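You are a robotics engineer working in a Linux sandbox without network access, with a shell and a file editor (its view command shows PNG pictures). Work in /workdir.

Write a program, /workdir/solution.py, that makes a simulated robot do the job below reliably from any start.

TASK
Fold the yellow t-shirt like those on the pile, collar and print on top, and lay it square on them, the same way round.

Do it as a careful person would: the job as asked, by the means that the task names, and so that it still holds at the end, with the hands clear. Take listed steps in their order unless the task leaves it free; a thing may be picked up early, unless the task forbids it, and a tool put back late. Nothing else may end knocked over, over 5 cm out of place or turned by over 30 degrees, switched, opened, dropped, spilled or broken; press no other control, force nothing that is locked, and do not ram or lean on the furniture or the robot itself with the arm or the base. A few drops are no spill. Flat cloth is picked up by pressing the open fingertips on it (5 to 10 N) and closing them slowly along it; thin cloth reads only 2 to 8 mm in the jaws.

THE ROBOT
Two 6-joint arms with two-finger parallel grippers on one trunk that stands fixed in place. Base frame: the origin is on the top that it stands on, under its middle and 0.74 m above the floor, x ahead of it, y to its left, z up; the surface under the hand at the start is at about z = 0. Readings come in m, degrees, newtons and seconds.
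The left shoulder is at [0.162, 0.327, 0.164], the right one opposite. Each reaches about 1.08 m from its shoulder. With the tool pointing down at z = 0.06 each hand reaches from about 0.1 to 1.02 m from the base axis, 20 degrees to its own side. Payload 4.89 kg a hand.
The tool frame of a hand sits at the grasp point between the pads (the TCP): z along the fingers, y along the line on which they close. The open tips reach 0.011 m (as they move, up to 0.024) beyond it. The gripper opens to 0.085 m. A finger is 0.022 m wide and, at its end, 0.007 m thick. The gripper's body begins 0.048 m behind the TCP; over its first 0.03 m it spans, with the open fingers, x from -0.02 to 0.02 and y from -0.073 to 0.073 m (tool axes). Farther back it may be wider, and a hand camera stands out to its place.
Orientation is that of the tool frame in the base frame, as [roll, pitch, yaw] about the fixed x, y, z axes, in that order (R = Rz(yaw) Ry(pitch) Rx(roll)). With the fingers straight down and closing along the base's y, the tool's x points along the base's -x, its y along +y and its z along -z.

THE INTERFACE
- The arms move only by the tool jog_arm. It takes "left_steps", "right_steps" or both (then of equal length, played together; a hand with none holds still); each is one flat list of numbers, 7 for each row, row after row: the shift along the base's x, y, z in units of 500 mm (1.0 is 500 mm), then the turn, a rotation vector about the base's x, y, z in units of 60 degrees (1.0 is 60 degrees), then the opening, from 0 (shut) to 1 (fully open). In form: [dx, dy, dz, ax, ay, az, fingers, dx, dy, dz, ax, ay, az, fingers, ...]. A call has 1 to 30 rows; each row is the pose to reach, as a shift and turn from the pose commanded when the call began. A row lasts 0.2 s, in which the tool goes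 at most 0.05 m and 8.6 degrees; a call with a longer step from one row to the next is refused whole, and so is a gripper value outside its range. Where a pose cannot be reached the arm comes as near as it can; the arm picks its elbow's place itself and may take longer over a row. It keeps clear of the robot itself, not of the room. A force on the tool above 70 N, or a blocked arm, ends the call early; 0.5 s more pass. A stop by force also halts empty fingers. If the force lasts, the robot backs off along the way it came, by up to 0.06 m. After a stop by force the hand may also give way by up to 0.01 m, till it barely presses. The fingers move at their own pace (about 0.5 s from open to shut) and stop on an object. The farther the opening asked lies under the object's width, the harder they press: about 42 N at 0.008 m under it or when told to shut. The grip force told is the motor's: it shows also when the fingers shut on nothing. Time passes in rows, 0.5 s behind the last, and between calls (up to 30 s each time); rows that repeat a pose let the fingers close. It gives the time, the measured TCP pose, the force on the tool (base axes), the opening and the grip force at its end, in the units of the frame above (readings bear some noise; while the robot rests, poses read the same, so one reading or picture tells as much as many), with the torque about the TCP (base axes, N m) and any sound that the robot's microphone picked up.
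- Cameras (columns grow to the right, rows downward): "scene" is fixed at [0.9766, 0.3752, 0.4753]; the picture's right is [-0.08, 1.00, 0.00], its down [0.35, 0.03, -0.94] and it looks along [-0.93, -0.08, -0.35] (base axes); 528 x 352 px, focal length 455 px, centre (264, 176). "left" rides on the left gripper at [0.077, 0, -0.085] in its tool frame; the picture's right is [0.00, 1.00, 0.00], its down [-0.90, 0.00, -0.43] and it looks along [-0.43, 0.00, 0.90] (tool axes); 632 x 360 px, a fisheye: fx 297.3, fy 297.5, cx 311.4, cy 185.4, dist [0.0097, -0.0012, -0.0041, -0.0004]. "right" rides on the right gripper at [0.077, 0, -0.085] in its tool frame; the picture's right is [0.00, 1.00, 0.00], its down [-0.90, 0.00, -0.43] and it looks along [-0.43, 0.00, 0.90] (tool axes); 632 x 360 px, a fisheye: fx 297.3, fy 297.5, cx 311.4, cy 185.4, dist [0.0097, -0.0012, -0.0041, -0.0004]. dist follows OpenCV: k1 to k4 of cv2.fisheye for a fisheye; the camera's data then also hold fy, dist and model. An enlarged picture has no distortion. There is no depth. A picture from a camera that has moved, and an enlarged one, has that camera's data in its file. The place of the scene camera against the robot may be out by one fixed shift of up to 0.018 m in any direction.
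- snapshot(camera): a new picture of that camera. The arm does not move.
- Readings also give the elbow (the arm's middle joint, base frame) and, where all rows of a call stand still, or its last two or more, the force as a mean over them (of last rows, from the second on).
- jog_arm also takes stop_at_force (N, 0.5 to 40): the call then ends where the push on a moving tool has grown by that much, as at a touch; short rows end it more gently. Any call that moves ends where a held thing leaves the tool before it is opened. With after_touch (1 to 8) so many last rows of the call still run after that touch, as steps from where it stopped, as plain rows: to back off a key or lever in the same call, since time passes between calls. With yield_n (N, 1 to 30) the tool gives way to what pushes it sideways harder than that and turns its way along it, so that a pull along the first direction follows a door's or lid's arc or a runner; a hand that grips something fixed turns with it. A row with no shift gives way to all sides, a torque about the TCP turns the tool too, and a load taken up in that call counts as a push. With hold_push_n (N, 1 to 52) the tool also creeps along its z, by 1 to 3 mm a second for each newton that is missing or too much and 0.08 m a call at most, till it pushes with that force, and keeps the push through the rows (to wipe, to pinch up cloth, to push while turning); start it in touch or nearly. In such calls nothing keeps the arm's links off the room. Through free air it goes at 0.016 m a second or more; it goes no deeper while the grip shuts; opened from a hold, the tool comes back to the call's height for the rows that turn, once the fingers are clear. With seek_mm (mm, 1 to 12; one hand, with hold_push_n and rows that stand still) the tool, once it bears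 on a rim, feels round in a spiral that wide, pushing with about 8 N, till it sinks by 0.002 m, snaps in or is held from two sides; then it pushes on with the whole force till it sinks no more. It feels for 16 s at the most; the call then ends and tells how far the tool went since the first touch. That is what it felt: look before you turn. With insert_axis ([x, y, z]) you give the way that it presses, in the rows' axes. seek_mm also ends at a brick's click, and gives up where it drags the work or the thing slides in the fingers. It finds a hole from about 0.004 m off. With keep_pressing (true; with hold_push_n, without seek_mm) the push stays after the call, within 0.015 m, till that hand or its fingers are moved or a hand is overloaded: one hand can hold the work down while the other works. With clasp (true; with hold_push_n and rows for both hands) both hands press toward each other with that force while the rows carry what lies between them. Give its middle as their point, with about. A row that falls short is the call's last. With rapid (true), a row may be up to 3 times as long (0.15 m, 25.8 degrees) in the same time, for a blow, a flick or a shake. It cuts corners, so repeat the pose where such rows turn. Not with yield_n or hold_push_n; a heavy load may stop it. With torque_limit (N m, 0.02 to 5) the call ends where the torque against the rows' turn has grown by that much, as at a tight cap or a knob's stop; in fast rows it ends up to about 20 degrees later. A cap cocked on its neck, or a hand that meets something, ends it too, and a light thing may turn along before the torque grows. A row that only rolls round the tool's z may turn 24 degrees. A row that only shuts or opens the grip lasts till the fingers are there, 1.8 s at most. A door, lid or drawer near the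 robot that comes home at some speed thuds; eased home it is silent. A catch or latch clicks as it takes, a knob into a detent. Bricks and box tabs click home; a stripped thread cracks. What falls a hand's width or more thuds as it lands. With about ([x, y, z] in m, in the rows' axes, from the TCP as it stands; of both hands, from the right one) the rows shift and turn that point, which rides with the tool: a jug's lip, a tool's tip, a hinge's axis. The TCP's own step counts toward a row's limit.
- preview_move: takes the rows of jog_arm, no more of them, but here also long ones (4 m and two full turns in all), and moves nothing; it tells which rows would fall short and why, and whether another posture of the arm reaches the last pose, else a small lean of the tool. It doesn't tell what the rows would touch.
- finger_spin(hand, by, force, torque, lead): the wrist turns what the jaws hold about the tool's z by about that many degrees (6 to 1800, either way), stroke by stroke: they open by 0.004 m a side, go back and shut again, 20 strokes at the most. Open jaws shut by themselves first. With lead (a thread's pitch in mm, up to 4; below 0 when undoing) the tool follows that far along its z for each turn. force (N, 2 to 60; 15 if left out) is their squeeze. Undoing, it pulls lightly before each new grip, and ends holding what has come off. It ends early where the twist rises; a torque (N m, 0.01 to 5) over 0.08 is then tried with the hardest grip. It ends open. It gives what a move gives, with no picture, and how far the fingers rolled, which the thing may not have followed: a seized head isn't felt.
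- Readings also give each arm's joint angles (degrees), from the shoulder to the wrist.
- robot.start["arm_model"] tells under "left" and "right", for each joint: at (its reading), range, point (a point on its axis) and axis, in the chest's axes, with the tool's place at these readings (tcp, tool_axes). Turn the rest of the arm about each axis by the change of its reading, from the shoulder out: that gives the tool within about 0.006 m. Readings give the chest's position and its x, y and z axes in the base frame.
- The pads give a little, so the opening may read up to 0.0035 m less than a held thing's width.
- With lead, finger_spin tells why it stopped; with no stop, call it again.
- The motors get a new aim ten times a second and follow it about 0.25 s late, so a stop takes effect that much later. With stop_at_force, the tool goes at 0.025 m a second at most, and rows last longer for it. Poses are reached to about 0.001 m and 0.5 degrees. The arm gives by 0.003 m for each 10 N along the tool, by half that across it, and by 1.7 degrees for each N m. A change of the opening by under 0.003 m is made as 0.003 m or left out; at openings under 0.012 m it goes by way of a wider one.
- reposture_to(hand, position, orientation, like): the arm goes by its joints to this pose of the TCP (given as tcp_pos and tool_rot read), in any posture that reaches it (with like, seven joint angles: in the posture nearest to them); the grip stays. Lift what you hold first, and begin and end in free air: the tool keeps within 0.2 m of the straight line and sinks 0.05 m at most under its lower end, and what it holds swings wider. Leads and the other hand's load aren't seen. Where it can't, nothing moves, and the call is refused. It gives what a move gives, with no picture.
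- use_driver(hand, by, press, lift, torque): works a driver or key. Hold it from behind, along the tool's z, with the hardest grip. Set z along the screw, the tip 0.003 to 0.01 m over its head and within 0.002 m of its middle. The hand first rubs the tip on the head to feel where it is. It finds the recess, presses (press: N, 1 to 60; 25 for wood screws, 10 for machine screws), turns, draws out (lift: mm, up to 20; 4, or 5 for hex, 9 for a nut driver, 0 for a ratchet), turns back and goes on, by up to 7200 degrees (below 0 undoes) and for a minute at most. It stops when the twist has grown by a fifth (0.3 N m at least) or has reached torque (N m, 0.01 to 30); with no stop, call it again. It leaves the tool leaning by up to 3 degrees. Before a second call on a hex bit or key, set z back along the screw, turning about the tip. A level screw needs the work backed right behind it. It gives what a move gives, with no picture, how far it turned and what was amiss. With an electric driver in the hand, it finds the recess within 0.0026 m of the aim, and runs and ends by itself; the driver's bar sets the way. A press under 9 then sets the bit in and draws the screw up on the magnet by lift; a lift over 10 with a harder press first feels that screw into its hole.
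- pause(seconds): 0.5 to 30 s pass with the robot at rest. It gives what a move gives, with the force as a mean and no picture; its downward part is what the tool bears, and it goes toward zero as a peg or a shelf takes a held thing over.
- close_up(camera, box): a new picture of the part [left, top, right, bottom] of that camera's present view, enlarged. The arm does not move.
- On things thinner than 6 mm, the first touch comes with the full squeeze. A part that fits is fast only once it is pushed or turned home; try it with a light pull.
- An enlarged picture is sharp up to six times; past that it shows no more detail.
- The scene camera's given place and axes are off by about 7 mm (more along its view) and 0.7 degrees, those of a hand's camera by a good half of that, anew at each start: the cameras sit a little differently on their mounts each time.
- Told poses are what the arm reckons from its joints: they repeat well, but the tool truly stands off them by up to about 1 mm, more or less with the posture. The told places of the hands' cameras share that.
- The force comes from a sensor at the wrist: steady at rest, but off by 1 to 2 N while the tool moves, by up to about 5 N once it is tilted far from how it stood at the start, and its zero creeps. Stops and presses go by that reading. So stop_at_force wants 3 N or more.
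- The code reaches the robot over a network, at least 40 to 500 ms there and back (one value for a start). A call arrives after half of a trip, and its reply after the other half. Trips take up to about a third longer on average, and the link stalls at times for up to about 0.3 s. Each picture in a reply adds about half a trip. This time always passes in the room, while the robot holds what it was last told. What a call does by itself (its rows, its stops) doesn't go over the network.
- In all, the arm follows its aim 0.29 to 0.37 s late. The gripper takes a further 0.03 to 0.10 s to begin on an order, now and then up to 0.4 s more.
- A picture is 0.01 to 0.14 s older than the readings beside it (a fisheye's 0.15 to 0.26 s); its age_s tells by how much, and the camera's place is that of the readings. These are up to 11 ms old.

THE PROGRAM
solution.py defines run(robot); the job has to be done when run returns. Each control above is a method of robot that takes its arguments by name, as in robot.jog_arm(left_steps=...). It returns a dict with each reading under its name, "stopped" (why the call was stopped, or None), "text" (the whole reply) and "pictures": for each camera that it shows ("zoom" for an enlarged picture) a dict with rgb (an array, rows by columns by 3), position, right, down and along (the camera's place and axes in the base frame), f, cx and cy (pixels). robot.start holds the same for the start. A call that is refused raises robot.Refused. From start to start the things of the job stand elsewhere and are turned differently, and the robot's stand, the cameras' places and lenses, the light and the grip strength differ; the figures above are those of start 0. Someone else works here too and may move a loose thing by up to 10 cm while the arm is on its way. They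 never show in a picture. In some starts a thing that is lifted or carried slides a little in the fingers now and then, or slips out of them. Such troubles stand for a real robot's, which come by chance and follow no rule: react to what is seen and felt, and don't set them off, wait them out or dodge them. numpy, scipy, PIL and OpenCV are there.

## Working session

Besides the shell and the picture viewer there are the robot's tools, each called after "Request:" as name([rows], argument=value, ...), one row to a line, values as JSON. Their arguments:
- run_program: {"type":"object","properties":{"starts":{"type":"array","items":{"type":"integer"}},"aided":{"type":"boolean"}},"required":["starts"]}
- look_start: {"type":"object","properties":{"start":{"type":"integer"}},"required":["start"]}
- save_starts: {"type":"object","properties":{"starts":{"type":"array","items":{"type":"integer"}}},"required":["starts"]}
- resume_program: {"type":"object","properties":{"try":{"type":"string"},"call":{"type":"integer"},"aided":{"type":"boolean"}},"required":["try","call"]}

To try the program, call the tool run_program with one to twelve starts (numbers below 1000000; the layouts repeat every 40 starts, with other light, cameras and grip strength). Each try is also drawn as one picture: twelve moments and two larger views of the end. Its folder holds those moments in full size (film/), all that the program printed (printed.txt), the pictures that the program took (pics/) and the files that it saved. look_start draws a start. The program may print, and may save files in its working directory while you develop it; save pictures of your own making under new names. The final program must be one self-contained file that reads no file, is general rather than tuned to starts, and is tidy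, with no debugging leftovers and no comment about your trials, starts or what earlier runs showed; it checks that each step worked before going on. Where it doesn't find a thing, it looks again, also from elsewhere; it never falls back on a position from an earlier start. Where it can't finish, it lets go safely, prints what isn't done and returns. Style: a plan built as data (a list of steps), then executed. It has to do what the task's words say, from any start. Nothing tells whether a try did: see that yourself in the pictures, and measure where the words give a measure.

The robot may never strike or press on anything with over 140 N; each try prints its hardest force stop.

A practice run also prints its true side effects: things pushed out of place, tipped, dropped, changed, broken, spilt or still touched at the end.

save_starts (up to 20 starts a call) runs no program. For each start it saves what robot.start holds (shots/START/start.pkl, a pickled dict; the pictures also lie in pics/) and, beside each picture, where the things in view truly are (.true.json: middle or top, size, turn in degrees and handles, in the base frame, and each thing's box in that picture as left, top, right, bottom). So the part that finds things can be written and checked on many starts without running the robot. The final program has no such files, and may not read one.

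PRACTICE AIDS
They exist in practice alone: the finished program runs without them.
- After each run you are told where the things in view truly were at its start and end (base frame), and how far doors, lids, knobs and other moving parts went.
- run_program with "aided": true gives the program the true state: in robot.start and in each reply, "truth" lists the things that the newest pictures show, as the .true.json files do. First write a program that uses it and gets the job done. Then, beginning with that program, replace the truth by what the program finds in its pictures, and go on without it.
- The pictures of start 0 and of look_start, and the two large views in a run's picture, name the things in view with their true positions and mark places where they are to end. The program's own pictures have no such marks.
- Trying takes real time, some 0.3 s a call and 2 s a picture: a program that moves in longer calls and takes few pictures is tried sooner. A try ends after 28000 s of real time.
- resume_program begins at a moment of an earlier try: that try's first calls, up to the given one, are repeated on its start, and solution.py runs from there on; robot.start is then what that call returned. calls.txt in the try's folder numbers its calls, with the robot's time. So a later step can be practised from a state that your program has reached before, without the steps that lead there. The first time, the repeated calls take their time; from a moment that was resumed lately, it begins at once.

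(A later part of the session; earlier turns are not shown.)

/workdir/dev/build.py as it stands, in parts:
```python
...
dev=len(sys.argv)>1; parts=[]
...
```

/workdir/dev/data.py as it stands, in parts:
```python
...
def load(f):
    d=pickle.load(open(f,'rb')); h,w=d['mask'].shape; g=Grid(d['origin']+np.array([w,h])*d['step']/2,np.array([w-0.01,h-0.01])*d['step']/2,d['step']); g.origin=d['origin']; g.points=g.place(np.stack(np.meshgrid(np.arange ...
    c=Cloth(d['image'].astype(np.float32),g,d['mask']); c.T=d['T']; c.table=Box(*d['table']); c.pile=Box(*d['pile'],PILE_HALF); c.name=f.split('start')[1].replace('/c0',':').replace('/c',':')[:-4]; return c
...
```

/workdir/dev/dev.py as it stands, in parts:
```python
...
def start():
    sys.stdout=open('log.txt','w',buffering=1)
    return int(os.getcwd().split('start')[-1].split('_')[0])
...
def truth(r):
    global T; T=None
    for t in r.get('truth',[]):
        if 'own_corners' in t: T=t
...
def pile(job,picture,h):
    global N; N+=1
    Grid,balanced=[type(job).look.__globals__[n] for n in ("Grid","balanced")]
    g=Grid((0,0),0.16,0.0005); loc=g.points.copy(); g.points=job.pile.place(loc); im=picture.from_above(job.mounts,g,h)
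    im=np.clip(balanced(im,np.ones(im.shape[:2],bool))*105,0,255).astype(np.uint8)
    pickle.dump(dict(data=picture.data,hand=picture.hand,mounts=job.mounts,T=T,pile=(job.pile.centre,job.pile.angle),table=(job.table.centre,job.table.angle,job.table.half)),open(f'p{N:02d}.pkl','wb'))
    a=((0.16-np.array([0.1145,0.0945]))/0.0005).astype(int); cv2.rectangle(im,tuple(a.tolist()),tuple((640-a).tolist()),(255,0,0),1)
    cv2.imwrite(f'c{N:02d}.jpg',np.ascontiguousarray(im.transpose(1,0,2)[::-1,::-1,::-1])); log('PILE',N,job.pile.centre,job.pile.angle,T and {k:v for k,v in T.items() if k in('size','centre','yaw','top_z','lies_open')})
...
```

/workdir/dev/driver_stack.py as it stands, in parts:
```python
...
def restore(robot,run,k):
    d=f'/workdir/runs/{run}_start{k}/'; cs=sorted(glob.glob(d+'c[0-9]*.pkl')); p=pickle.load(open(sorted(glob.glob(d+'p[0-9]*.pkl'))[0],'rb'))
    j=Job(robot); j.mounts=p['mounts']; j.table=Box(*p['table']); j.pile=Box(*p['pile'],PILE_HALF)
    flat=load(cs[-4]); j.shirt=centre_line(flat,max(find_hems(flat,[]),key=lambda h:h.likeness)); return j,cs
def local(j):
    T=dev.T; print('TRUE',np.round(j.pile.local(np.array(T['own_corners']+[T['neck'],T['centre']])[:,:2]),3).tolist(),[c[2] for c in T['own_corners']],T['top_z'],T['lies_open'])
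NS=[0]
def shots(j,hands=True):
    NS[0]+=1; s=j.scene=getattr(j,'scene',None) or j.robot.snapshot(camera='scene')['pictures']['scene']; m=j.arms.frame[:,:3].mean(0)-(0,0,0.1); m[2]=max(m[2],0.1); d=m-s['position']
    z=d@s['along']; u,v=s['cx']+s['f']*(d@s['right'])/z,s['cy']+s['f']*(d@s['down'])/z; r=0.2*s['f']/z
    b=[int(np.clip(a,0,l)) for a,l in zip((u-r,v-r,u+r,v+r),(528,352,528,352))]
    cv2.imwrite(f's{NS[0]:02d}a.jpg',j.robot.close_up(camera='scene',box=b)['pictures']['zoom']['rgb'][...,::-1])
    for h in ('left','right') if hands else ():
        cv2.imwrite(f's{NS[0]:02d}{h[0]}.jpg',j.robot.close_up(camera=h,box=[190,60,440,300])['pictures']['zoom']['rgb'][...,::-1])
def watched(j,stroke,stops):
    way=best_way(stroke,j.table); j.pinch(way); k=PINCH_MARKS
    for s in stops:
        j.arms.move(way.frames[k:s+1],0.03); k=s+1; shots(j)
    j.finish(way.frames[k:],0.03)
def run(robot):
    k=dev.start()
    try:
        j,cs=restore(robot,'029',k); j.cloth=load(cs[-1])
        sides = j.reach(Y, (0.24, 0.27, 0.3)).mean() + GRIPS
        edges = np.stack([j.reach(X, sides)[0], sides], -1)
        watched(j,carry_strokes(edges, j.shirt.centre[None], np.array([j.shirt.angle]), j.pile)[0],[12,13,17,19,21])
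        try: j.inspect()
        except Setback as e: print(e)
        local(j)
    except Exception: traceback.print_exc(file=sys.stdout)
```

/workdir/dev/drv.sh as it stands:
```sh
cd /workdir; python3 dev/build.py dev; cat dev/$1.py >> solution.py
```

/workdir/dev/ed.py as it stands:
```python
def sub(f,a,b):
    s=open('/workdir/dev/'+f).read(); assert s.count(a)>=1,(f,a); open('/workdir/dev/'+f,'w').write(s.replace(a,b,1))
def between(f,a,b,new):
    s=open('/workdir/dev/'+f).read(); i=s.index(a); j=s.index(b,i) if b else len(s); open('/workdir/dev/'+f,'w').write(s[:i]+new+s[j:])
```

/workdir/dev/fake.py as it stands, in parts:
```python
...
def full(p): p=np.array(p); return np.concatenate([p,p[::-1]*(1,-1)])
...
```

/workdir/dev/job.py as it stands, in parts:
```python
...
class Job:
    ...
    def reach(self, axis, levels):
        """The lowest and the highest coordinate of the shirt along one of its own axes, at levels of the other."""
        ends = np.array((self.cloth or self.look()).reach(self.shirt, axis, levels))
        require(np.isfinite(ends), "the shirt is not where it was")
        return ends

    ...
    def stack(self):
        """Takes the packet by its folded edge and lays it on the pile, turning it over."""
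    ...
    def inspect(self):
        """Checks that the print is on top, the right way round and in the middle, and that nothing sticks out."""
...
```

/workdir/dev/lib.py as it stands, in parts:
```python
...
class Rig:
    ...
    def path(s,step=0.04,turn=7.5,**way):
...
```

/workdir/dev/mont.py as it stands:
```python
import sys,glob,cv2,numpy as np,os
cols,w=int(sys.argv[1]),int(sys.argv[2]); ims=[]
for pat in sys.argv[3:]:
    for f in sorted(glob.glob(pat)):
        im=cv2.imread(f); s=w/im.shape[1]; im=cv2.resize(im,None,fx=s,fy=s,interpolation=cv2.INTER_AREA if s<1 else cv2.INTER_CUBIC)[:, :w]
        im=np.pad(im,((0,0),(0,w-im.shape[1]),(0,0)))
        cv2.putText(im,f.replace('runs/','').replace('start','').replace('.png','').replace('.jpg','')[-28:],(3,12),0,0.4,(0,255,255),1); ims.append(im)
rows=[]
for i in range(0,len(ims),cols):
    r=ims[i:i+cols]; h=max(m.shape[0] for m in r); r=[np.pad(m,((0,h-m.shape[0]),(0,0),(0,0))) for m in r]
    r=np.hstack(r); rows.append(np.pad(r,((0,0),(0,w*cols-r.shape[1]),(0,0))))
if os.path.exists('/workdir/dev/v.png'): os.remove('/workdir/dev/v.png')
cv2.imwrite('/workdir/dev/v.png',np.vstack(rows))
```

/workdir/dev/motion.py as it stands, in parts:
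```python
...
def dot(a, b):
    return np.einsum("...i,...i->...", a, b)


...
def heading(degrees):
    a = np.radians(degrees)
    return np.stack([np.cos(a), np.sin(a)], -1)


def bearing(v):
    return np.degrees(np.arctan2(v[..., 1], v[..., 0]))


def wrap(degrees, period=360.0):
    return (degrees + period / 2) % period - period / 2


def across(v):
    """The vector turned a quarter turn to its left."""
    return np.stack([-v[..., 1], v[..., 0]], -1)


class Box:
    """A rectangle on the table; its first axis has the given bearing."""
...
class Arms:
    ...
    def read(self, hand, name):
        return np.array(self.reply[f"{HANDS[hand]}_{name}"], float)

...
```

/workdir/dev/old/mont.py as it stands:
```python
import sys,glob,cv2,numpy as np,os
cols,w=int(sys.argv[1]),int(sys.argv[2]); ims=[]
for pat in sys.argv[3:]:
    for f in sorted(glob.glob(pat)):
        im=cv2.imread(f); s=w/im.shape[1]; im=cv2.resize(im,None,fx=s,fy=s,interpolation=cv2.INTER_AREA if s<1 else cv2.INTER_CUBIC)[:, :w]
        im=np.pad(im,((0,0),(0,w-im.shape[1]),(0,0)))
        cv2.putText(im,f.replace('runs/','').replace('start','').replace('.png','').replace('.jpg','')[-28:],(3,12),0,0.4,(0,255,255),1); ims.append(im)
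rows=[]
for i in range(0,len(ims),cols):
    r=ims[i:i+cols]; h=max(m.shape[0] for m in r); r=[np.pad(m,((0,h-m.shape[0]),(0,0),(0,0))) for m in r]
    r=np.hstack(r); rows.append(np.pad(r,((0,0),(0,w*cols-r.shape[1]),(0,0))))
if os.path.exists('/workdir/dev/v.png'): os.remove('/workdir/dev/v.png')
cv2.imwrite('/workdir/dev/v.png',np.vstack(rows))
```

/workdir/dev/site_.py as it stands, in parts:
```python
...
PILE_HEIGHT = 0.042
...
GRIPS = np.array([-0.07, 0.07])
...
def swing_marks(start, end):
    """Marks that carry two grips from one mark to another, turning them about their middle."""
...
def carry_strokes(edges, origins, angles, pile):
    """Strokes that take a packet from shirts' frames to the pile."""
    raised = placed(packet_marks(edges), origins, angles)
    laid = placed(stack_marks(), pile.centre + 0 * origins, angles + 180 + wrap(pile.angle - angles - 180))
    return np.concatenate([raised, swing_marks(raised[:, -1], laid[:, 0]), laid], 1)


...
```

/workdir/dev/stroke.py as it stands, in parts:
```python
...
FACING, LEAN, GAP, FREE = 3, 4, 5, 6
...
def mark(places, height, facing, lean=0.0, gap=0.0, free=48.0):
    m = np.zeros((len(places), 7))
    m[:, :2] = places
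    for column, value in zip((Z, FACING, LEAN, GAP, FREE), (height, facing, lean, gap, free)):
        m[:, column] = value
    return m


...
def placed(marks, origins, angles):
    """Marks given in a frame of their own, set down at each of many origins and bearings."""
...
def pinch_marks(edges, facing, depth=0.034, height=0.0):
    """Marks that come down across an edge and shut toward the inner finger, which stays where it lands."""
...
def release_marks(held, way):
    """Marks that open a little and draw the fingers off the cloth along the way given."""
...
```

View /workdir/dev/v.png

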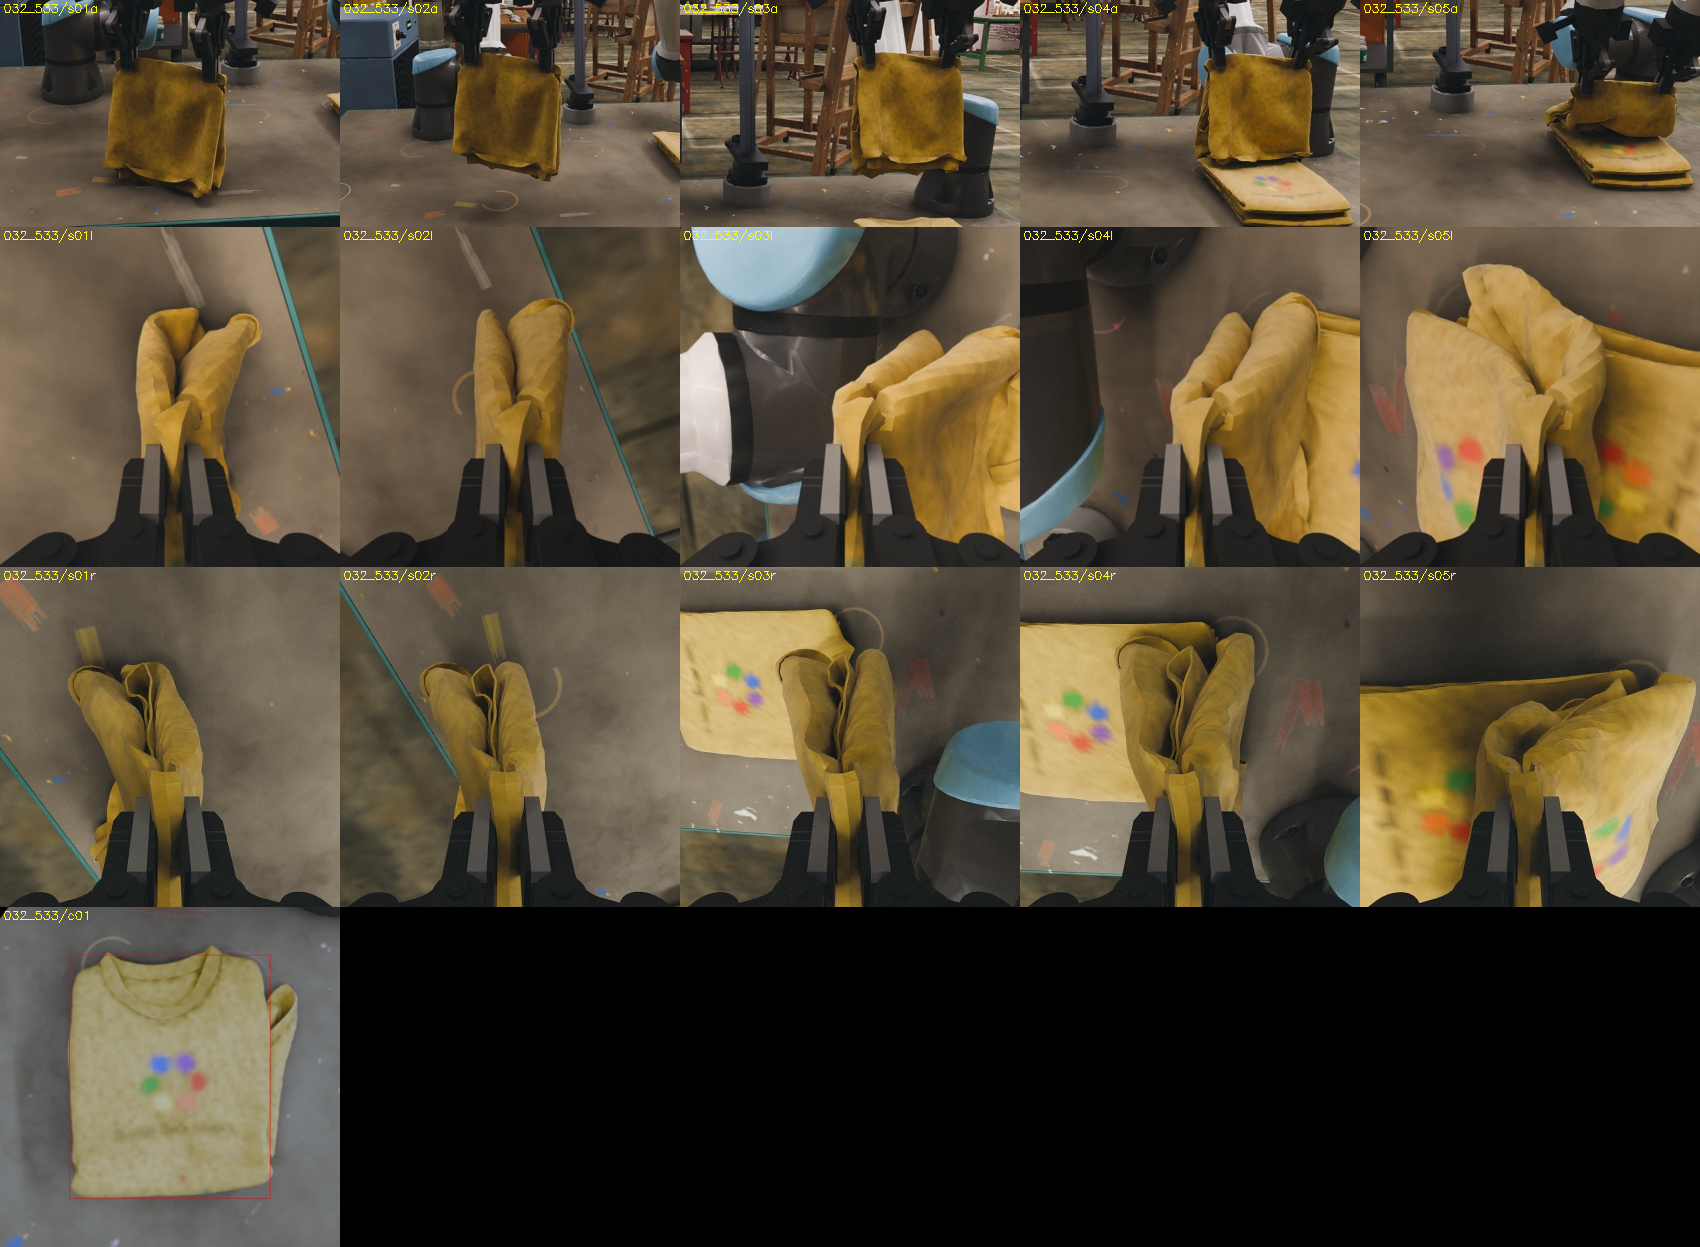

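```bash
cd /workdir; python3 - <<'EOF'
import sys; sys.path.insert(0,'dev')
from ed import *
s=open('dev/driver_stack.py').read(); i=s.index('def run(robot)')
s=s[:i]+'''
def path_marks(path):
    marks=[mark([(x,-side) for side in GRIPS],PILE_HEIGHT+h,0,lean,free=48 if h>0.04 else 36) for x,h,lean in path]
    return marks + release_marks(marks[-1], np.array([180.0, 180.0]))
def ellipse(p,x0=0.105,end=-0.088,L=0.195,top=45):
    out=[(x0,0.26,0),(x0,L+0.01,0)]
    for t in np.radians([15,30,45,60,75,90]):
        d,h=np.sin(t)**(2/p),abs(np.cos(t))**(2/p); out.append((x0+(end-x0)*d,0.012+(L-0.012)*h,min(np.degrees(np.arctan2(d,h)),top)))
    return out
def run(robot):
    global stack_marks
    k=dev.start()
    try:
        j,cs=restore(robot,'029',k); j.cloth=load(cs[-1])
        sides = j.reach(Y, (0.24, 0.27, 0.3)).mean() + GRIPS
        edges = np.stack([j.reach(X, sides)[0], sides], -1)
        exec(open('/workdir/dev/variant.py').read(),globals(),locals())
        try: j.inspect()
        except Setback as e: print(e)
        local(j)
    except Exception: traceback.print_exc(file=sys.stdout)
'''
open('dev/driver_stack.py','w').write(s)
open('dev/variant.py','w').write('''
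globals()['stack_marks']=lambda:path_marks(ellipse(1.5))
print(np.round(ellipse(1.5),3))
watched(j,carry_strokes(edges, j.shirt.centre[None], np.array([j.shirt.angle]), j.pile)[0],[19,20,21,22])
''')
EOF
cat > dev/show.sh <<'EOF'
cd /workdir; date; d=$(ls -d runs/* | tail -1); grep -v '^  \[' $d/log.txt | cut -c1-250; python3 dev/mont.py ${1:-5} ${2:-300} "$d/s0?l.jpg" "$d/c0*.jpg" "$d/s0?r.jpg" "$d/s02a.jpg"
EOF
bash dev/drv.sh driver_stack
```

```text
1504 lines
```

Request:
resume_program(try="029_start533", call=90, aided=true)

```text
start 533: the program ran to its end; ended at 238 s after 25 calls; force stops 0; side effects: none; picture: runs/033_start533/film.png
truly, at the start (base frame, m): yellow painting t-shirt middle [0.335, -0.089, 0.026], its own corners (two of the hem, then the upper outer ends) [[0.317, -0.095, 0.001], [0.38, -0.118, 0.001], [0.42, -0.133, 0.005], [0.238, -0.073, 0.001]], the middle of its top edge [0.408, -0.178, 0.001], 24% lying open
truly, at the end (base frame, m): yellow painting t-shirt middle [0.304, 0.245, 0.056], its own corners (two of the hem, then the upper outer ends) [[0.236, 0.188, 0.047], [0.206, 0.343, 0.037], [0.31, 0.274, 0.052], [0.254, 0.164, 0.061]], the middle of its top edge [0.191, 0.261, 0.043], 29% lying open
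```

```bash
bash /workdir/dev/show.sh
```

```text
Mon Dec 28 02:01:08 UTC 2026
[[ 0.105  0.26   0.   ]
 [ 0.105  0.205  0.   ]
 [ 0.073  0.187  9.801]
 [ 0.028  0.163 25.676]
 [-0.017  0.127 45.   ]
 [-0.054  0.085 45.   ]
 [-0.079  0.042 45.   ]
 [-0.088  0.012 45.   ]]
PILE 1 [0.296 0.24 ] 179.518 {'centre': [0.304, 0.245, 0.056], 'top_z': 0.08, 'lies_open': 0.29}
inspect [-0.127 -0.094] [0.109 0.114] -4.868
TRUE [[0.06, 0.052], [0.091, -0.102], [-0.013, -0.034], [0.042, 0.076], [0.105, -0.02], [-0.008, -0.005]] [0.047, 0.037, 0.052, 0.061] 0.08 0.29
```

View /workdir/dev/v.png

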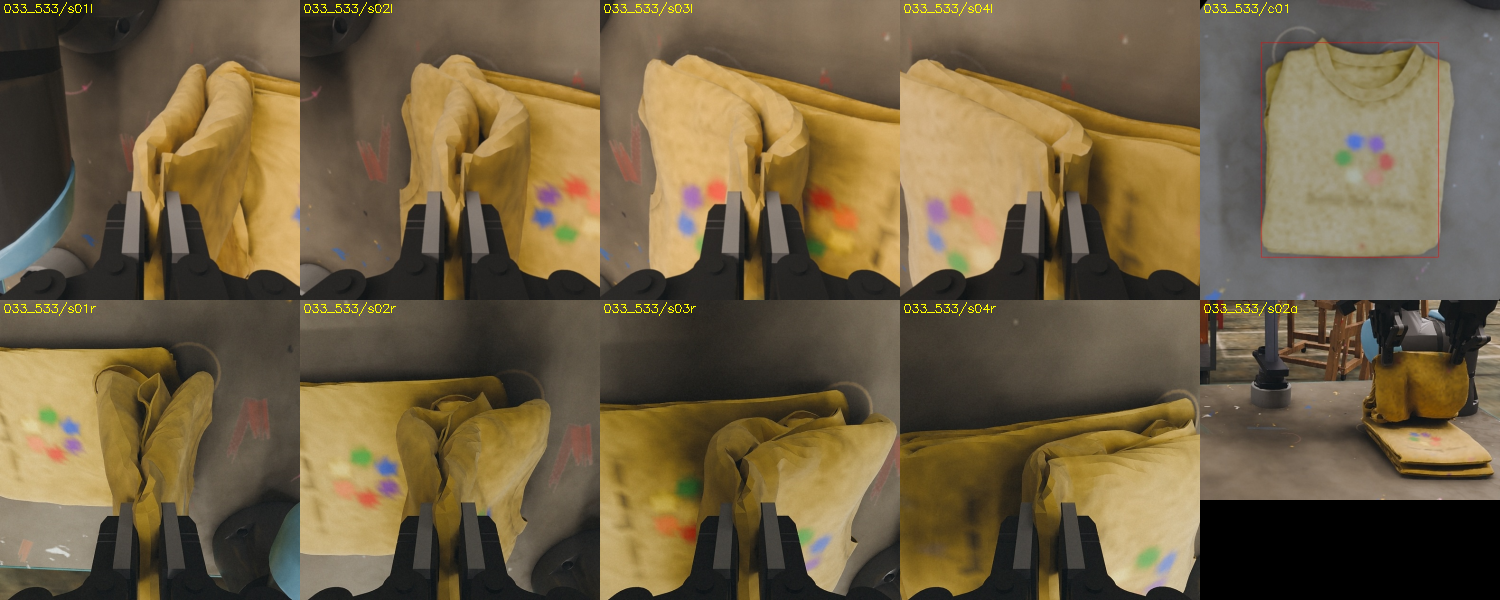

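```bash
cd /workdir; python3 - <<'EOF'
import sys; sys.path.insert(0,'dev')
from ed import *
sub('driver_stack.py',"""        cv2.imwrite(f's{NS[0]:02d}{h[0]}.jpg',j.robot.close_up(camera=h,box=[190,60,440,300])['pictures']['zoom']['rgb'][...,::-1])
""","""        r=j.robot.close_up(camera=h,box=[190,60,440,300]); cv2.imwrite(f's{NS[0]:02d}{h[0]}.jpg',r['pictures']['zoom']['rgb'][...,::-1]); dev.truth(r)
    if dev.T:
        g=j.arms.frame[:,:3]; b=Box(g[:,:2].mean(0),bearing(g[0]-g[1])-90); P=np.array(dev.T['own_corners']+[dev.T['neck']]); print('HANG',np.round(np.c_[b.local(P[:,:2]),P[:,2]-g[:,2].mean()],3).tolist())
""")
open('dev/variant.py','w').write('''
sides = j.reach(Y, (0.33, 0.35, 0.37)).mean() + GRIPS*1.05
edges = np.stack([j.reach(X, sides)[1], sides], -1); print(edges)
marks = pinch_marks(edges, np.full(2, 0), 0.04); held = marks[-1][:, :2]; L=0.18
marks += [mark(held - (L * (1 - np.cos(t)), 0), L * np.sin(t), 0) for t in np.radians([20, 45, 70])]
marks += [mark(held - (L - 0.02, 0), PILE_HEIGHT + L + 0.05, 0)]
raised=placed(marks,j.shirt.centre[None], np.array([j.shirt.angle]))
laid=placed(path_marks(ellipse(1.3,x0=0.108,end=-0.072,L=0.175,top=40)),j.pile.centre[None],np.array([j.shirt.angle+wrap(j.pile.angle+180-j.shirt.angle)]))
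laid[...,:2]=laid[:,:,:,:2][:,:,[0,1]] if dot(laid[0,0,0,:2]-laid[0,0,1,:2],across(heading(laid[0,0,0,FACING])))*dot(raised[0,0,0,:2]-raised[0,0,1,:2],across(heading(raised[0,0,0,FACING])))>0 else laid[:,:,:,:2][:,:,[1,0]]
watched(j,np.concatenate([raised, swing_marks(raised[:, -1], laid[:, 0]), laid], 1)[0],[13,19,21,24])
''')
EOF
bash dev/drv.sh driver_stack
```

```text
1504 lines
```

Request:
resume_program(try="029_start533", call=90, aided=true)

```text
start 533: the program ran to its end; ended at 242 s after 24 calls; force stops 0; side effects: none; picture: runs/034_start533/film.png
truly, at the start (base frame, m): yellow painting t-shirt middle [0.335, -0.089, 0.026], its own corners (two of the hem, then the upper outer ends) [[0.317, -0.095, 0.001], [0.38, -0.118, 0.001], [0.42, -0.133, 0.005], [0.238, -0.073, 0.001]], the middle of its top edge [0.408, -0.178, 0.001], 24% lying open
truly, at the end (base frame, m): yellow painting t-shirt middle [0.328, 0.209, 0.06], its own corners (two of the hem, then the upper outer ends) [[0.203, 0.19, 0.079], [0.219, 0.282, 0.068], [0.399, 0.216, 0.056], [0.302, 0.159, 0.069]], the middle of its top edge [0.317, 0.215, 0.076], 28% lying open
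```

```bash
bash /workdir/dev/show.sh
```

```text
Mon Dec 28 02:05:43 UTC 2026
[[ 0.404 -0.077]
 [ 0.423  0.07 ]]
HANG [[0.01, -0.061, -0.011], [0.019, 0.053, -0.021], [0.019, -0.024, -0.207], [-0.024, -0.092, -0.083], [0.039, -0.031, -0.097]]
HANG [[0.012, -0.056, -0.009], [0.016, 0.048, -0.02], [0.039, -0.024, -0.194], [-0.022, -0.086, -0.09], [0.042, -0.032, -0.098]]
HANG [[0.013, -0.055, -0.003], [0.022, 0.053, -0.022], [0.13, -0.012, -0.136], [0.037, -0.076, -0.097], [0.076, -0.022, -0.075]]
HANG [[0.007, -0.055, 0.008], [0.022, 0.064, -0.011], [0.178, -0.012, -0.013], [0.076, -0.065, -0.011], [0.086, -0.009, -0.0]]
PILE 1 [0.296 0.24 ] 179.518 {'centre': [0.328, 0.209, 0.06], 'top_z': 0.098, 'lies_open': 0.28}
the print is not on top
TRUE [[0.093, 0.051], [0.078, -0.042], [-0.103, 0.023], [-0.006, 0.081], [-0.021, 0.025], [-0.032, 0.03]] [0.079, 0.068, 0.056, 0.069] 0.098 0.28
```

View /workdir/dev/v.png

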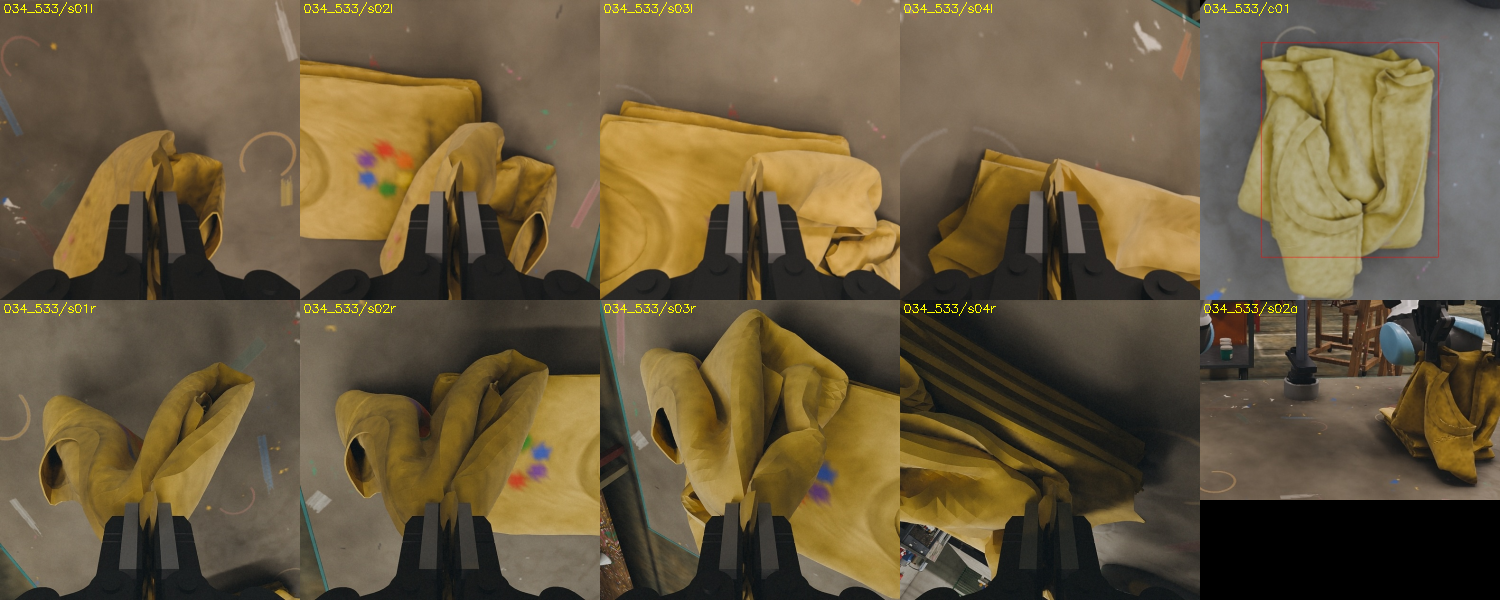

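```bash
cd /workdir; cat > dev/variant.py <<'EOF'
globals()['stack_marks']=lambda:path_marks(ellipse(1.2,x0=0.105,end=-0.088,L=0.2))
watched(j,carry_strokes(edges, j.shirt.centre[None], np.array([j.shirt.angle]), j.pile)[0],[12,13,18,20])
EOF
```

```text
(no output)
```

Request:
resume_program(try="029_start533", call=90, aided=true)

```text
start 533: the program ran to its end; ended at 237 s after 24 calls; force stops 0; side effects: none; picture: runs/035_start533/film.png
truly, at the start (base frame, m): yellow painting t-shirt middle [0.335, -0.089, 0.026], its own corners (two of the hem, then the upper outer ends) [[0.317, -0.095, 0.001], [0.38, -0.118, 0.001], [0.42, -0.133, 0.005], [0.238, -0.073, 0.001]], the middle of its top edge [0.408, -0.178, 0.001], 24% lying open
truly, at the end (base frame, m): yellow painting t-shirt middle [0.301, 0.244, 0.056], its own corners (two of the hem, then the upper outer ends) [[0.231, 0.188, 0.046], [0.205, 0.332, 0.046], [0.301, 0.28, 0.055], [0.252, 0.164, 0.06]], the middle of its top edge [0.187, 0.253, 0.043], 29% lying open
```

```bash
bash /workdir/dev/show.sh
```

```text
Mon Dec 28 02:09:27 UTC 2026
HANG [[0.032, -0.052, -0.195], [0.048, 0.054, -0.198], [0.007, 0.031, -0.089], [0.007, -0.084, -0.146], [0.034, 0.013, -0.2]]
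HANG [[0.019, -0.056, -0.198], [0.018, 0.083, -0.211], [0.006, 0.032, -0.091], [0.009, -0.083, -0.148], [-0.018, 0.017, -0.222]]
HANG [[0.018, -0.048, -0.196], [-0.003, 0.1, -0.211], [-0.006, 0.045, -0.095], [0.012, -0.072, -0.15], [-0.022, 0.029, -0.218]]
HANG [[-0.036, -0.052, -0.149], [-0.072, 0.093, -0.165], [-0.009, 0.036, -0.097], [-0.026, -0.07, -0.127], [-0.079, 0.015, -0.188]]
PILE 1 [0.296 0.24 ] 179.518 {'centre': [0.301, 0.244, 0.056], 'top_z': 0.082, 'lies_open': 0.29}
inspect [-0.128 -0.097] [0.106 0.108] -2.042
TRUE [[0.065, 0.052], [0.092, -0.091], [-0.004, -0.04], [0.044, 0.076], [0.109, -0.012], [-0.005, -0.004]] [0.046, 0.046, 0.055, 0.06] 0.082 0.29
```

View /workdir/dev/v.png

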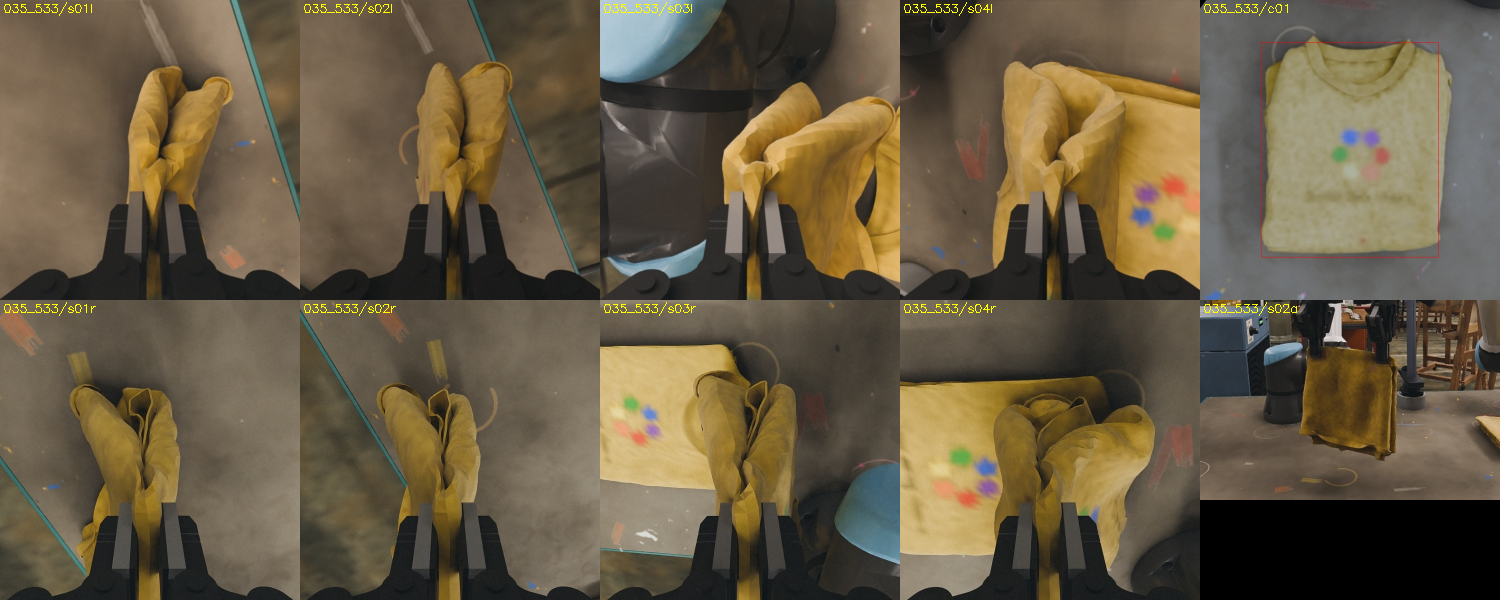

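```bash
cd /workdir; for s in 521 523 525 531 542; do echo "== $s"; grep -B5 -E "BLOCKED|Could not" runs/029_start$s/log.txt | cut -c1-230; done
```

```text
== 521
LOOK 3 t 88.8 area 0.137 pile [0.329 0.318] -147.81 ([[0.119, -0.149, 0.016], [0.159, 0.117, 0.009]], 0.91, 0.026)
hems [(np.float64(0.91), np.float64(0.99), np.float64(0.301)), (np.float64(0.76), np.float64(0.49), np.float64(0.241))] False
  [513s t=93.3] l:[0.417, 0.314, 0.262] F[0.3, 1.2, -0.1] w0.0552 g0.0 r:[0.409, -0.11, 0.304] F[0.2, 0.8, 0.7] w0.0552 g0.1 
  [516s t=95.6] l:[0.515, 0.09, 0.064] F[0.3, 0.5, -0.3] w0.0333 g0.0 r:[0.487, -0.224, 0.064] F[-0.6, 0.6, 0.6] w0.0333 g0.0 
  [530s t=98.0] l:[0.5, 0.085, 0.027] F[2.7, 1.6, 7.1] w0.0024 g30.1 r:[0.477, -0.213, 0.025] F[0.7, -0.9, 5.7] w0.0 g24.3 
BLOCKED a pinch took no cloth
--
  [1304s t=222.8] l:[0.38, 0.035, 0.031] F[-5.4, 0.2, 18.8] w0.0067 g27.1 r:[0.37, -0.102, 0.033] F[-1.2, 0.8, 1.9] w0.0077 g10.4 
  [1377s t=228.9] l:[0.38, 0.035, 0.031] F[-5.5, 0.3, 19.2] w0.0067 g26.7 r:[0.37, -0.102, 0.033] F[-1.1, 0.8, 1.9] w0.0077 g10.6 
  [1442s t=235.0] l:[0.38, 0.035, 0.031] F[-5.3, 0.4, 19.0] w0.0067 g26.7 r:[0.37, -0.102, 0.033] F[-1.0, 1.1, 2.0] w0.0077 g10.2 
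  [1513s t=241.9] l:[0.187, 0.308, 0.325] F[0.3, -0.8, 1.0] w0.0064 g24.4 r:[0.251, 0.186, 0.324] F[0.0, 0.4, 0.2] w0.0067 g8.7 
  [1555s t=245.7] l:[0.376, 0.432, 0.075] F[-0.4, -0.5, 2.0] w0.0064 g24.5 r:[0.448, 0.304, 0.079] F[-0.1, -0.4, 1.5] w0.0072 g8.9 
Could not lay it on the pile: a hand fell short.
--
LOOK 16 t 429.0 area 0.143 pile [0.33 0.32] -147.824 ([[0.123, -0.168, 0.002], [0.157, 0.145, 0.002]], 0.94, 0.027)
hems [(np.float64(0.9), np.float64(0.99), np.float64(0.317)), (np.float64(0.77), np.float64(0.61), np.float64(0.272))] False
  [2454s t=433.4] l:[0.514, 0.134, 0.062] F[0.1, 0.7, -0.6] w0.0328 g0.1 r:[0.492, -0.229, 0.063] F[0.0, 0.7, 0.4] w0.0336 g0.0 
  [2465s t=435.7] l:[0.499, 0.127, 0.027] F[2.3, 1.3, 4.8] w0.0029 g29.6 r:[0.479, -0.219, 0.026] F[0.8, -0.6, 3.4] w0.0 g9.1 
  [2474s t=437.4] l:[0.499, 0.127, 0.027] F[2.4, 1.4, 4.8] w0.0029 g30.3 r:[0.479, -0.219, 0.026] F[0.2, 1.4, 5.4] w0.0 g20.4 
BLOCKED a pinch took no cloth
== 523
  [668s t=106.9] l:[0.419, 0.421, 0.421] F[0.1, 0.0, 0.2] w0.0851 g0.2 r:[0.262, -0.006, 0.521] F[0.6, 1.1, -1.2] w0.0851 g0.1 
LOOK 3 t 106.9 area 0.136 pile [0.313 0.292] -148.025 ([[0.087, -0.163, 0.016], [0.143, 0.101, 0.009]], 0.9, 0.025)
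hems [(np.float64(0.94), np.float64(1.02), np.float64(0.295)), (np.float64(0.78), np.float64(0.61), np.float64(0.217))] False
  [677s t=111.9] l:[0.506, 0.015, 0.064] F[-0.1, 0.4, 0.2] w0.0333 g0.1 r:[0.441, -0.276, 0.063] F[-0.1, 0.0, 0.1] w0.0333 g0.0 
  [692s t=114.4] l:[0.492, 0.01, 0.026] F[1.3, 0.7, 4.9] w0.0025 g21.2 r:[0.429, -0.266, 0.026] F[1.8, -0.7, 5.7] w0.0 g16.9 
BLOCKED a pinch took no cloth
== 525
LOOK 7 t 202.9 area 0.077 pile [0.329 0.264] 172.854 ([[0.102, -0.064, 0.013], [0.157, 0.016, 0.007]], 0.52, 0.035)
side [0.092 0.092 0.091 0.092 0.092 0.091 0.09  0.09  0.09  0.09  0.09  0.089 0.088 0.088 0.088 0.088 0.087]
fold 0.435 0.011 (1, 0)
  [1057s t=207.8] l:[0.155, 0.039, 0.062] F[0.1, -0.1, 0.4] w0.0389 g0.1 r:[0.103, -0.096, 0.064] F[0.4, 0.5, 0.3] w0.0391 g0.0 
  [1077s t=210.4] l:[0.173, 0.03, 0.028] F[-3.7, 0.7, 12.1] w0.0041 g28.8 r:[0.12, -0.101, 0.03] F[-3.0, 2.1, 12.6] w0.0 g23.1 
Could not fold its hem up to its collar: a pinch took no cloth.
--
  [1358s t=259.5] l:[0.439, 0.326, 0.075] F[-0.2, -1.0, 0.1] w0.0065 g18.6 r:[0.422, 0.186, 0.075] F[-1.5, 0.5, -0.2] w0.0065 g17.0 
  [1377s t=261.9] l:[0.477, 0.32, 0.202] F[0.6, -0.7, -0.7] w0.0245 g0.0 r:[0.461, 0.18, 0.203] F[-1.4, -0.3, -1.2] w0.0235 g0.1 
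  [1380s t=264.8] l:[0.283, 0.182, 0.519] F[-0.2, 0.4, 0.2] w0.0852 g0.1 r:[0.42, -0.42, 0.42] F[0.3, 0.5, -0.3] w0.0852 g0.1 
PILE 11 [0.332 0.269] 172.506 {'centre': [0.333, 0.272, 0.057], 'top_z': 0.078, 'lies_open': 0.29}
inspect [-0.139 -0.104] [0.093 0.099] 1.274
Could not check that it lies square: the shirt is off the middle of the pile.
== 531
LOOK 6 t 151.7 area 0.11 pile [0.378 0.295] -177.575 ([[0.205, -0.24, 0.003], [0.179, -0.06, 0.016]], 0.73, 0.032)
side [0.085 0.085 0.085 0.085 0.085 0.085 0.084 0.084 0.084 0.084 0.084 0.084 0.082 0.083 0.083 0.082 0.082]
fold 0.0 0.024 (0, 1)
  [863s t=154.3] l:[0.237, -0.233, 0.064] F[0.4, 0.2, 0.3] w0.0288 g0.1 r:[0.504, -0.232, 0.063] F[0.0, 0.3, 0.5] w0.0288 g0.0 
  [884s t=156.6] l:[0.234, -0.22, 0.027] F[0.7, -1.3, 5.9] w0.0 g21.7 r:[0.504, -0.218, 0.029] F[1.3, -2.6, 10.9] w0.002 g35.9 
Could not fold its right side in: a pinch took no cloth.
== 542
  [1743s t=314.4] l:[0.358, -0.168, 0.155] F[0.4, 0.3, -0.6] w0.0239 g0.0 r:[0.1, -0.104, 0.156] F[-1.0, -0.9, -0.4] w0.0239 g0.1 
  [1745s t=316.8] l:[0.4, 0.224, 0.332] F[-0.1, 0.5, -0.6] w0.0648 g0.1 r:[0.266, -0.137, 0.398] F[0.1, -0.5, -0.3] w0.0652 g0.0 
  [1746s t=319.0] l:[0.42, 0.42, 0.42] F[-0.1, 0.3, -0.2] w0.0847 g0.0 r:[0.349, -0.153, 0.52] F[-0.1, -0.3, -0.7] w0.0851 g0.1 
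LOOK 12 t 319.0 area 0.078 pile [0.194 0.167] -182.916 ([[0.054, -0.12, 0.024], [0.095, -0.042, 0.027]], 0.53, 0.039)
side [0.092 0.093 0.093 0.093 0.092 0.091 0.091 0.09  0.09  0.089 0.088 0.087 0.086 0.087 0.088 0.09  0.088]
Could not fold its hem up to its collar: the hands cannot get to where they are needed.
```

```bash
cd /workdir; grep -B9 -A4 "fell short" runs/029_start521/log.txt | cut -c1-420; echo; grep -B3 "fell short" runs/029_start539/log.txt | cut -c1-420 | head -40; grep -h -o "[^.]*short by[^\n]*" runs/029_*/log.txt | cut -c1-300 | head
```

```text
PILE 10 [0.33 0.32] -147.824 {'centre': [0.438, -0.034, 0.013], 'top_z': 0.044, 'lies_open': 0.26}
fold 0.314 0.015 (1, 0)
  [1183s t=212.9] l:[0.361, 0.038, 0.062] F[0.1, 0.9, -0.2] w0.0392 g0.1 r:[0.351, -0.102, 0.063] F[-0.1, 0.1, 0.5] w0.0392 g0.1 
  [1212s t=215.2] l:[0.38, 0.035, 0.031] F[-5.4, 0.3, 18.9] w0.0067 g26.1 r:[0.37, -0.102, 0.03] F[-5.5, 2.0, 20.3] w0.008 g11.6 
  [1304s t=222.8] l:[0.38, 0.035, 0.031] F[-5.4, 0.2, 18.8] w0.0067 g27.1 r:[0.37, -0.102, 0.033] F[-1.2, 0.8, 1.9] w0.0077 g10.4 
  [1377s t=228.9] l:[0.38, 0.035, 0.031] F[-5.5, 0.3, 19.2] w0.0067 g26.7 r:[0.37, -0.102, 0.033] F[-1.1, 0.8, 1.9] w0.0077 g10.6 
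  [1442s t=235.0] l:[0.38, 0.035, 0.031] F[-5.3, 0.4, 19.0] w0.0067 g26.7 r:[0.37, -0.102, 0.033] F[-1.0, 1.1, 2.0] w0.0077 g10.2 
  [1513s t=241.9] l:[0.187, 0.308, 0.325] F[0.3, -0.8, 1.0] w0.0064 g24.4 r:[0.251, 0.186, 0.324] F[0.0, 0.4, 0.2] w0.0067 g8.7 
  [1555s t=245.7] l:[0.376, 0.432, 0.075] F[-0.4, -0.5, 2.0] w0.0064 g24.5 r:[0.448, 0.304, 0.079] F[-0.1, -0.4, 1.5] w0.0072 g8.9 
Could not lay it on the pile: a hand fell short.
  [1589s t=248.1] l:[0.299, 0.383, 0.153] F[-0.4, 0.5, 0.2] w0.0243 g0.1 r:[0.369, 0.261, 0.153] F[0.5, -0.1, 0.6] w0.024 g0.1 
  [1593s t=250.9] l:[0.38, 0.016, 0.52] F[0.5, 0.6, -0.3] w0.0848 g0.0 r:[0.42, -0.42, 0.419] F[-0.3, 0.3, -0.3] w0.0851 g0.1 
  [1600s t=255.6] l:[0.382, 0.425, 0.109] F[0.1, 0.8, -0.1] w0.0328 g0.1 r:[0.446, 0.322, 0.108] F[0.0, 0.7, 0.1] w0.0333 g0.1 
  [1630s t=257.9] l:[0.37, 0.417, 0.074] F[4.4, 2.9, 7.2] w0.0064 g5.9 r:[0.434, 0.315, 0.073] F[2.5, 2.7, 5.8] w0.0035 g3.3 

hems [(np.float64(0.85), np.float64(0.77), np.float64(0.254)), (np.float64(0.7), np.float64(0.54), np.float64(0.322))] False
  [388s t=78.9] l:[0.253, -0.082, 0.064] F[0.0, -0.3, 1.1] w0.0328 g0.0 r:[0.231, -0.328, 0.068] F[-0.5, 1.0, -0.7] w0.0328 g0.0  right hand out of reach, approached as far as the arm can: row 9 (row 9: the arm would meet the robot's body; short by 0.003 m and 0.0 degrees)
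  [391s t=79.8] l:[0.253, -0.083, 0.035] F[-0.6, 0.5, 0.6] w0.0328 g0.0 r:[0.232, -0.328, 0.068] F[-0.6, 0.3, -0.4] w0.0328 g0.1  right hand out of reach, approached as far as the arm can: row 1 (row 1: the arm would meet the robot's body; short by 0.031 m and 5.0 degrees)
BLOCKED a hand fell short
--
  [407s t=88.2] l:[0.257, -0.105, 0.246] F[-0.4, 0.5, 0.8] w0.0472 g0.0 r:[0.282, -0.349, 0.222] F[-0.4, 0.4, 0.0] w0.0476 g0.2 
  [408s t=89.8] l:[0.251, -0.082, 0.063] F[-1.0, 0.2, 0.9] w0.0332 g0.1 r:[0.228, -0.323, 0.075] F[-0.1, 0.5, -0.4] w0.0335 g0.1  right hand out of reach, approached as far as the arm can: row 4 (row 4: the arm would meet the robot's body; short by 0.01 m and 1.0 degrees)
  [409s t=90.7] l:[0.252, -0.082, 0.048] F[-0.4, 0.2, 0.3] w0.0332 g0.1 r:[0.229, -0.324, 0.075] F[-0.2, 0.6, -0.1] w0.0335 g0.0  right hand out of reach, approached as far as the arm can: row 1 (row 1: the arm would meet the robot's body; short by 0.019 m and 6.0 degrees)
BLOCKED a hand fell short
--
lay unravel (0, 1) span 0.453 [ 0.5   -0.085] -135.0 flip False cost 1.277 pick 0.547 way 0.54
  [4793s t=1099.4] l:[0.047, -0.219, 0.504] F[4.6, -1.2, -0.3] w0.0024 g26.8 r:[0.377, -0.546, 0.504] F[-1.8, 5.2, -1.4] w0.002 g36.8 
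  [4797s t=1100.6] l:[0.066, -0.197, 0.425] F[1.6, -0.9, 0.3] w0.0024 g26.9 r:[0.394, -0.529, 0.439] F[-1.4, 3.7, -0.8] w0.002 g36.7  right hand out of reach, approached as far as the arm can: row 2 (row 2: the arm would meet the other arm; short by 0.016 m and 0.0 degrees)
BLOCKED a hand fell short
0  right hand out of reach, approached as far as the arm can: row 9 (row 9: the arm would meet the robot's body; short by 0.003 m a
1  right hand out of reach, approached as far as the arm can: row 1 (row 1: the arm would meet the robot's body; short by 0.031 m a
1  right hand out of reach, approached as far as the arm can: row 1 (row 1: the arm would meet the robot's body; short by 0.003 m a
1  right hand out of reach, approached as far as the arm can: row 4 (row 4: the arm would meet the robot's body; short by 0.01 m a
0  right hand out of reach, approached as far as the arm can: row 1 (row 1: the arm would meet the robot's body; short by 0.019 m a
1  right hand out of reach, approached as far as the arm can: row 1 (row 1: the arm would meet the robot's body; short by 0.011 m a
7  right hand out of reach, approached as far as the arm can: row 2 (row 2: the arm would meet the other arm; short by 0.016 m a
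```

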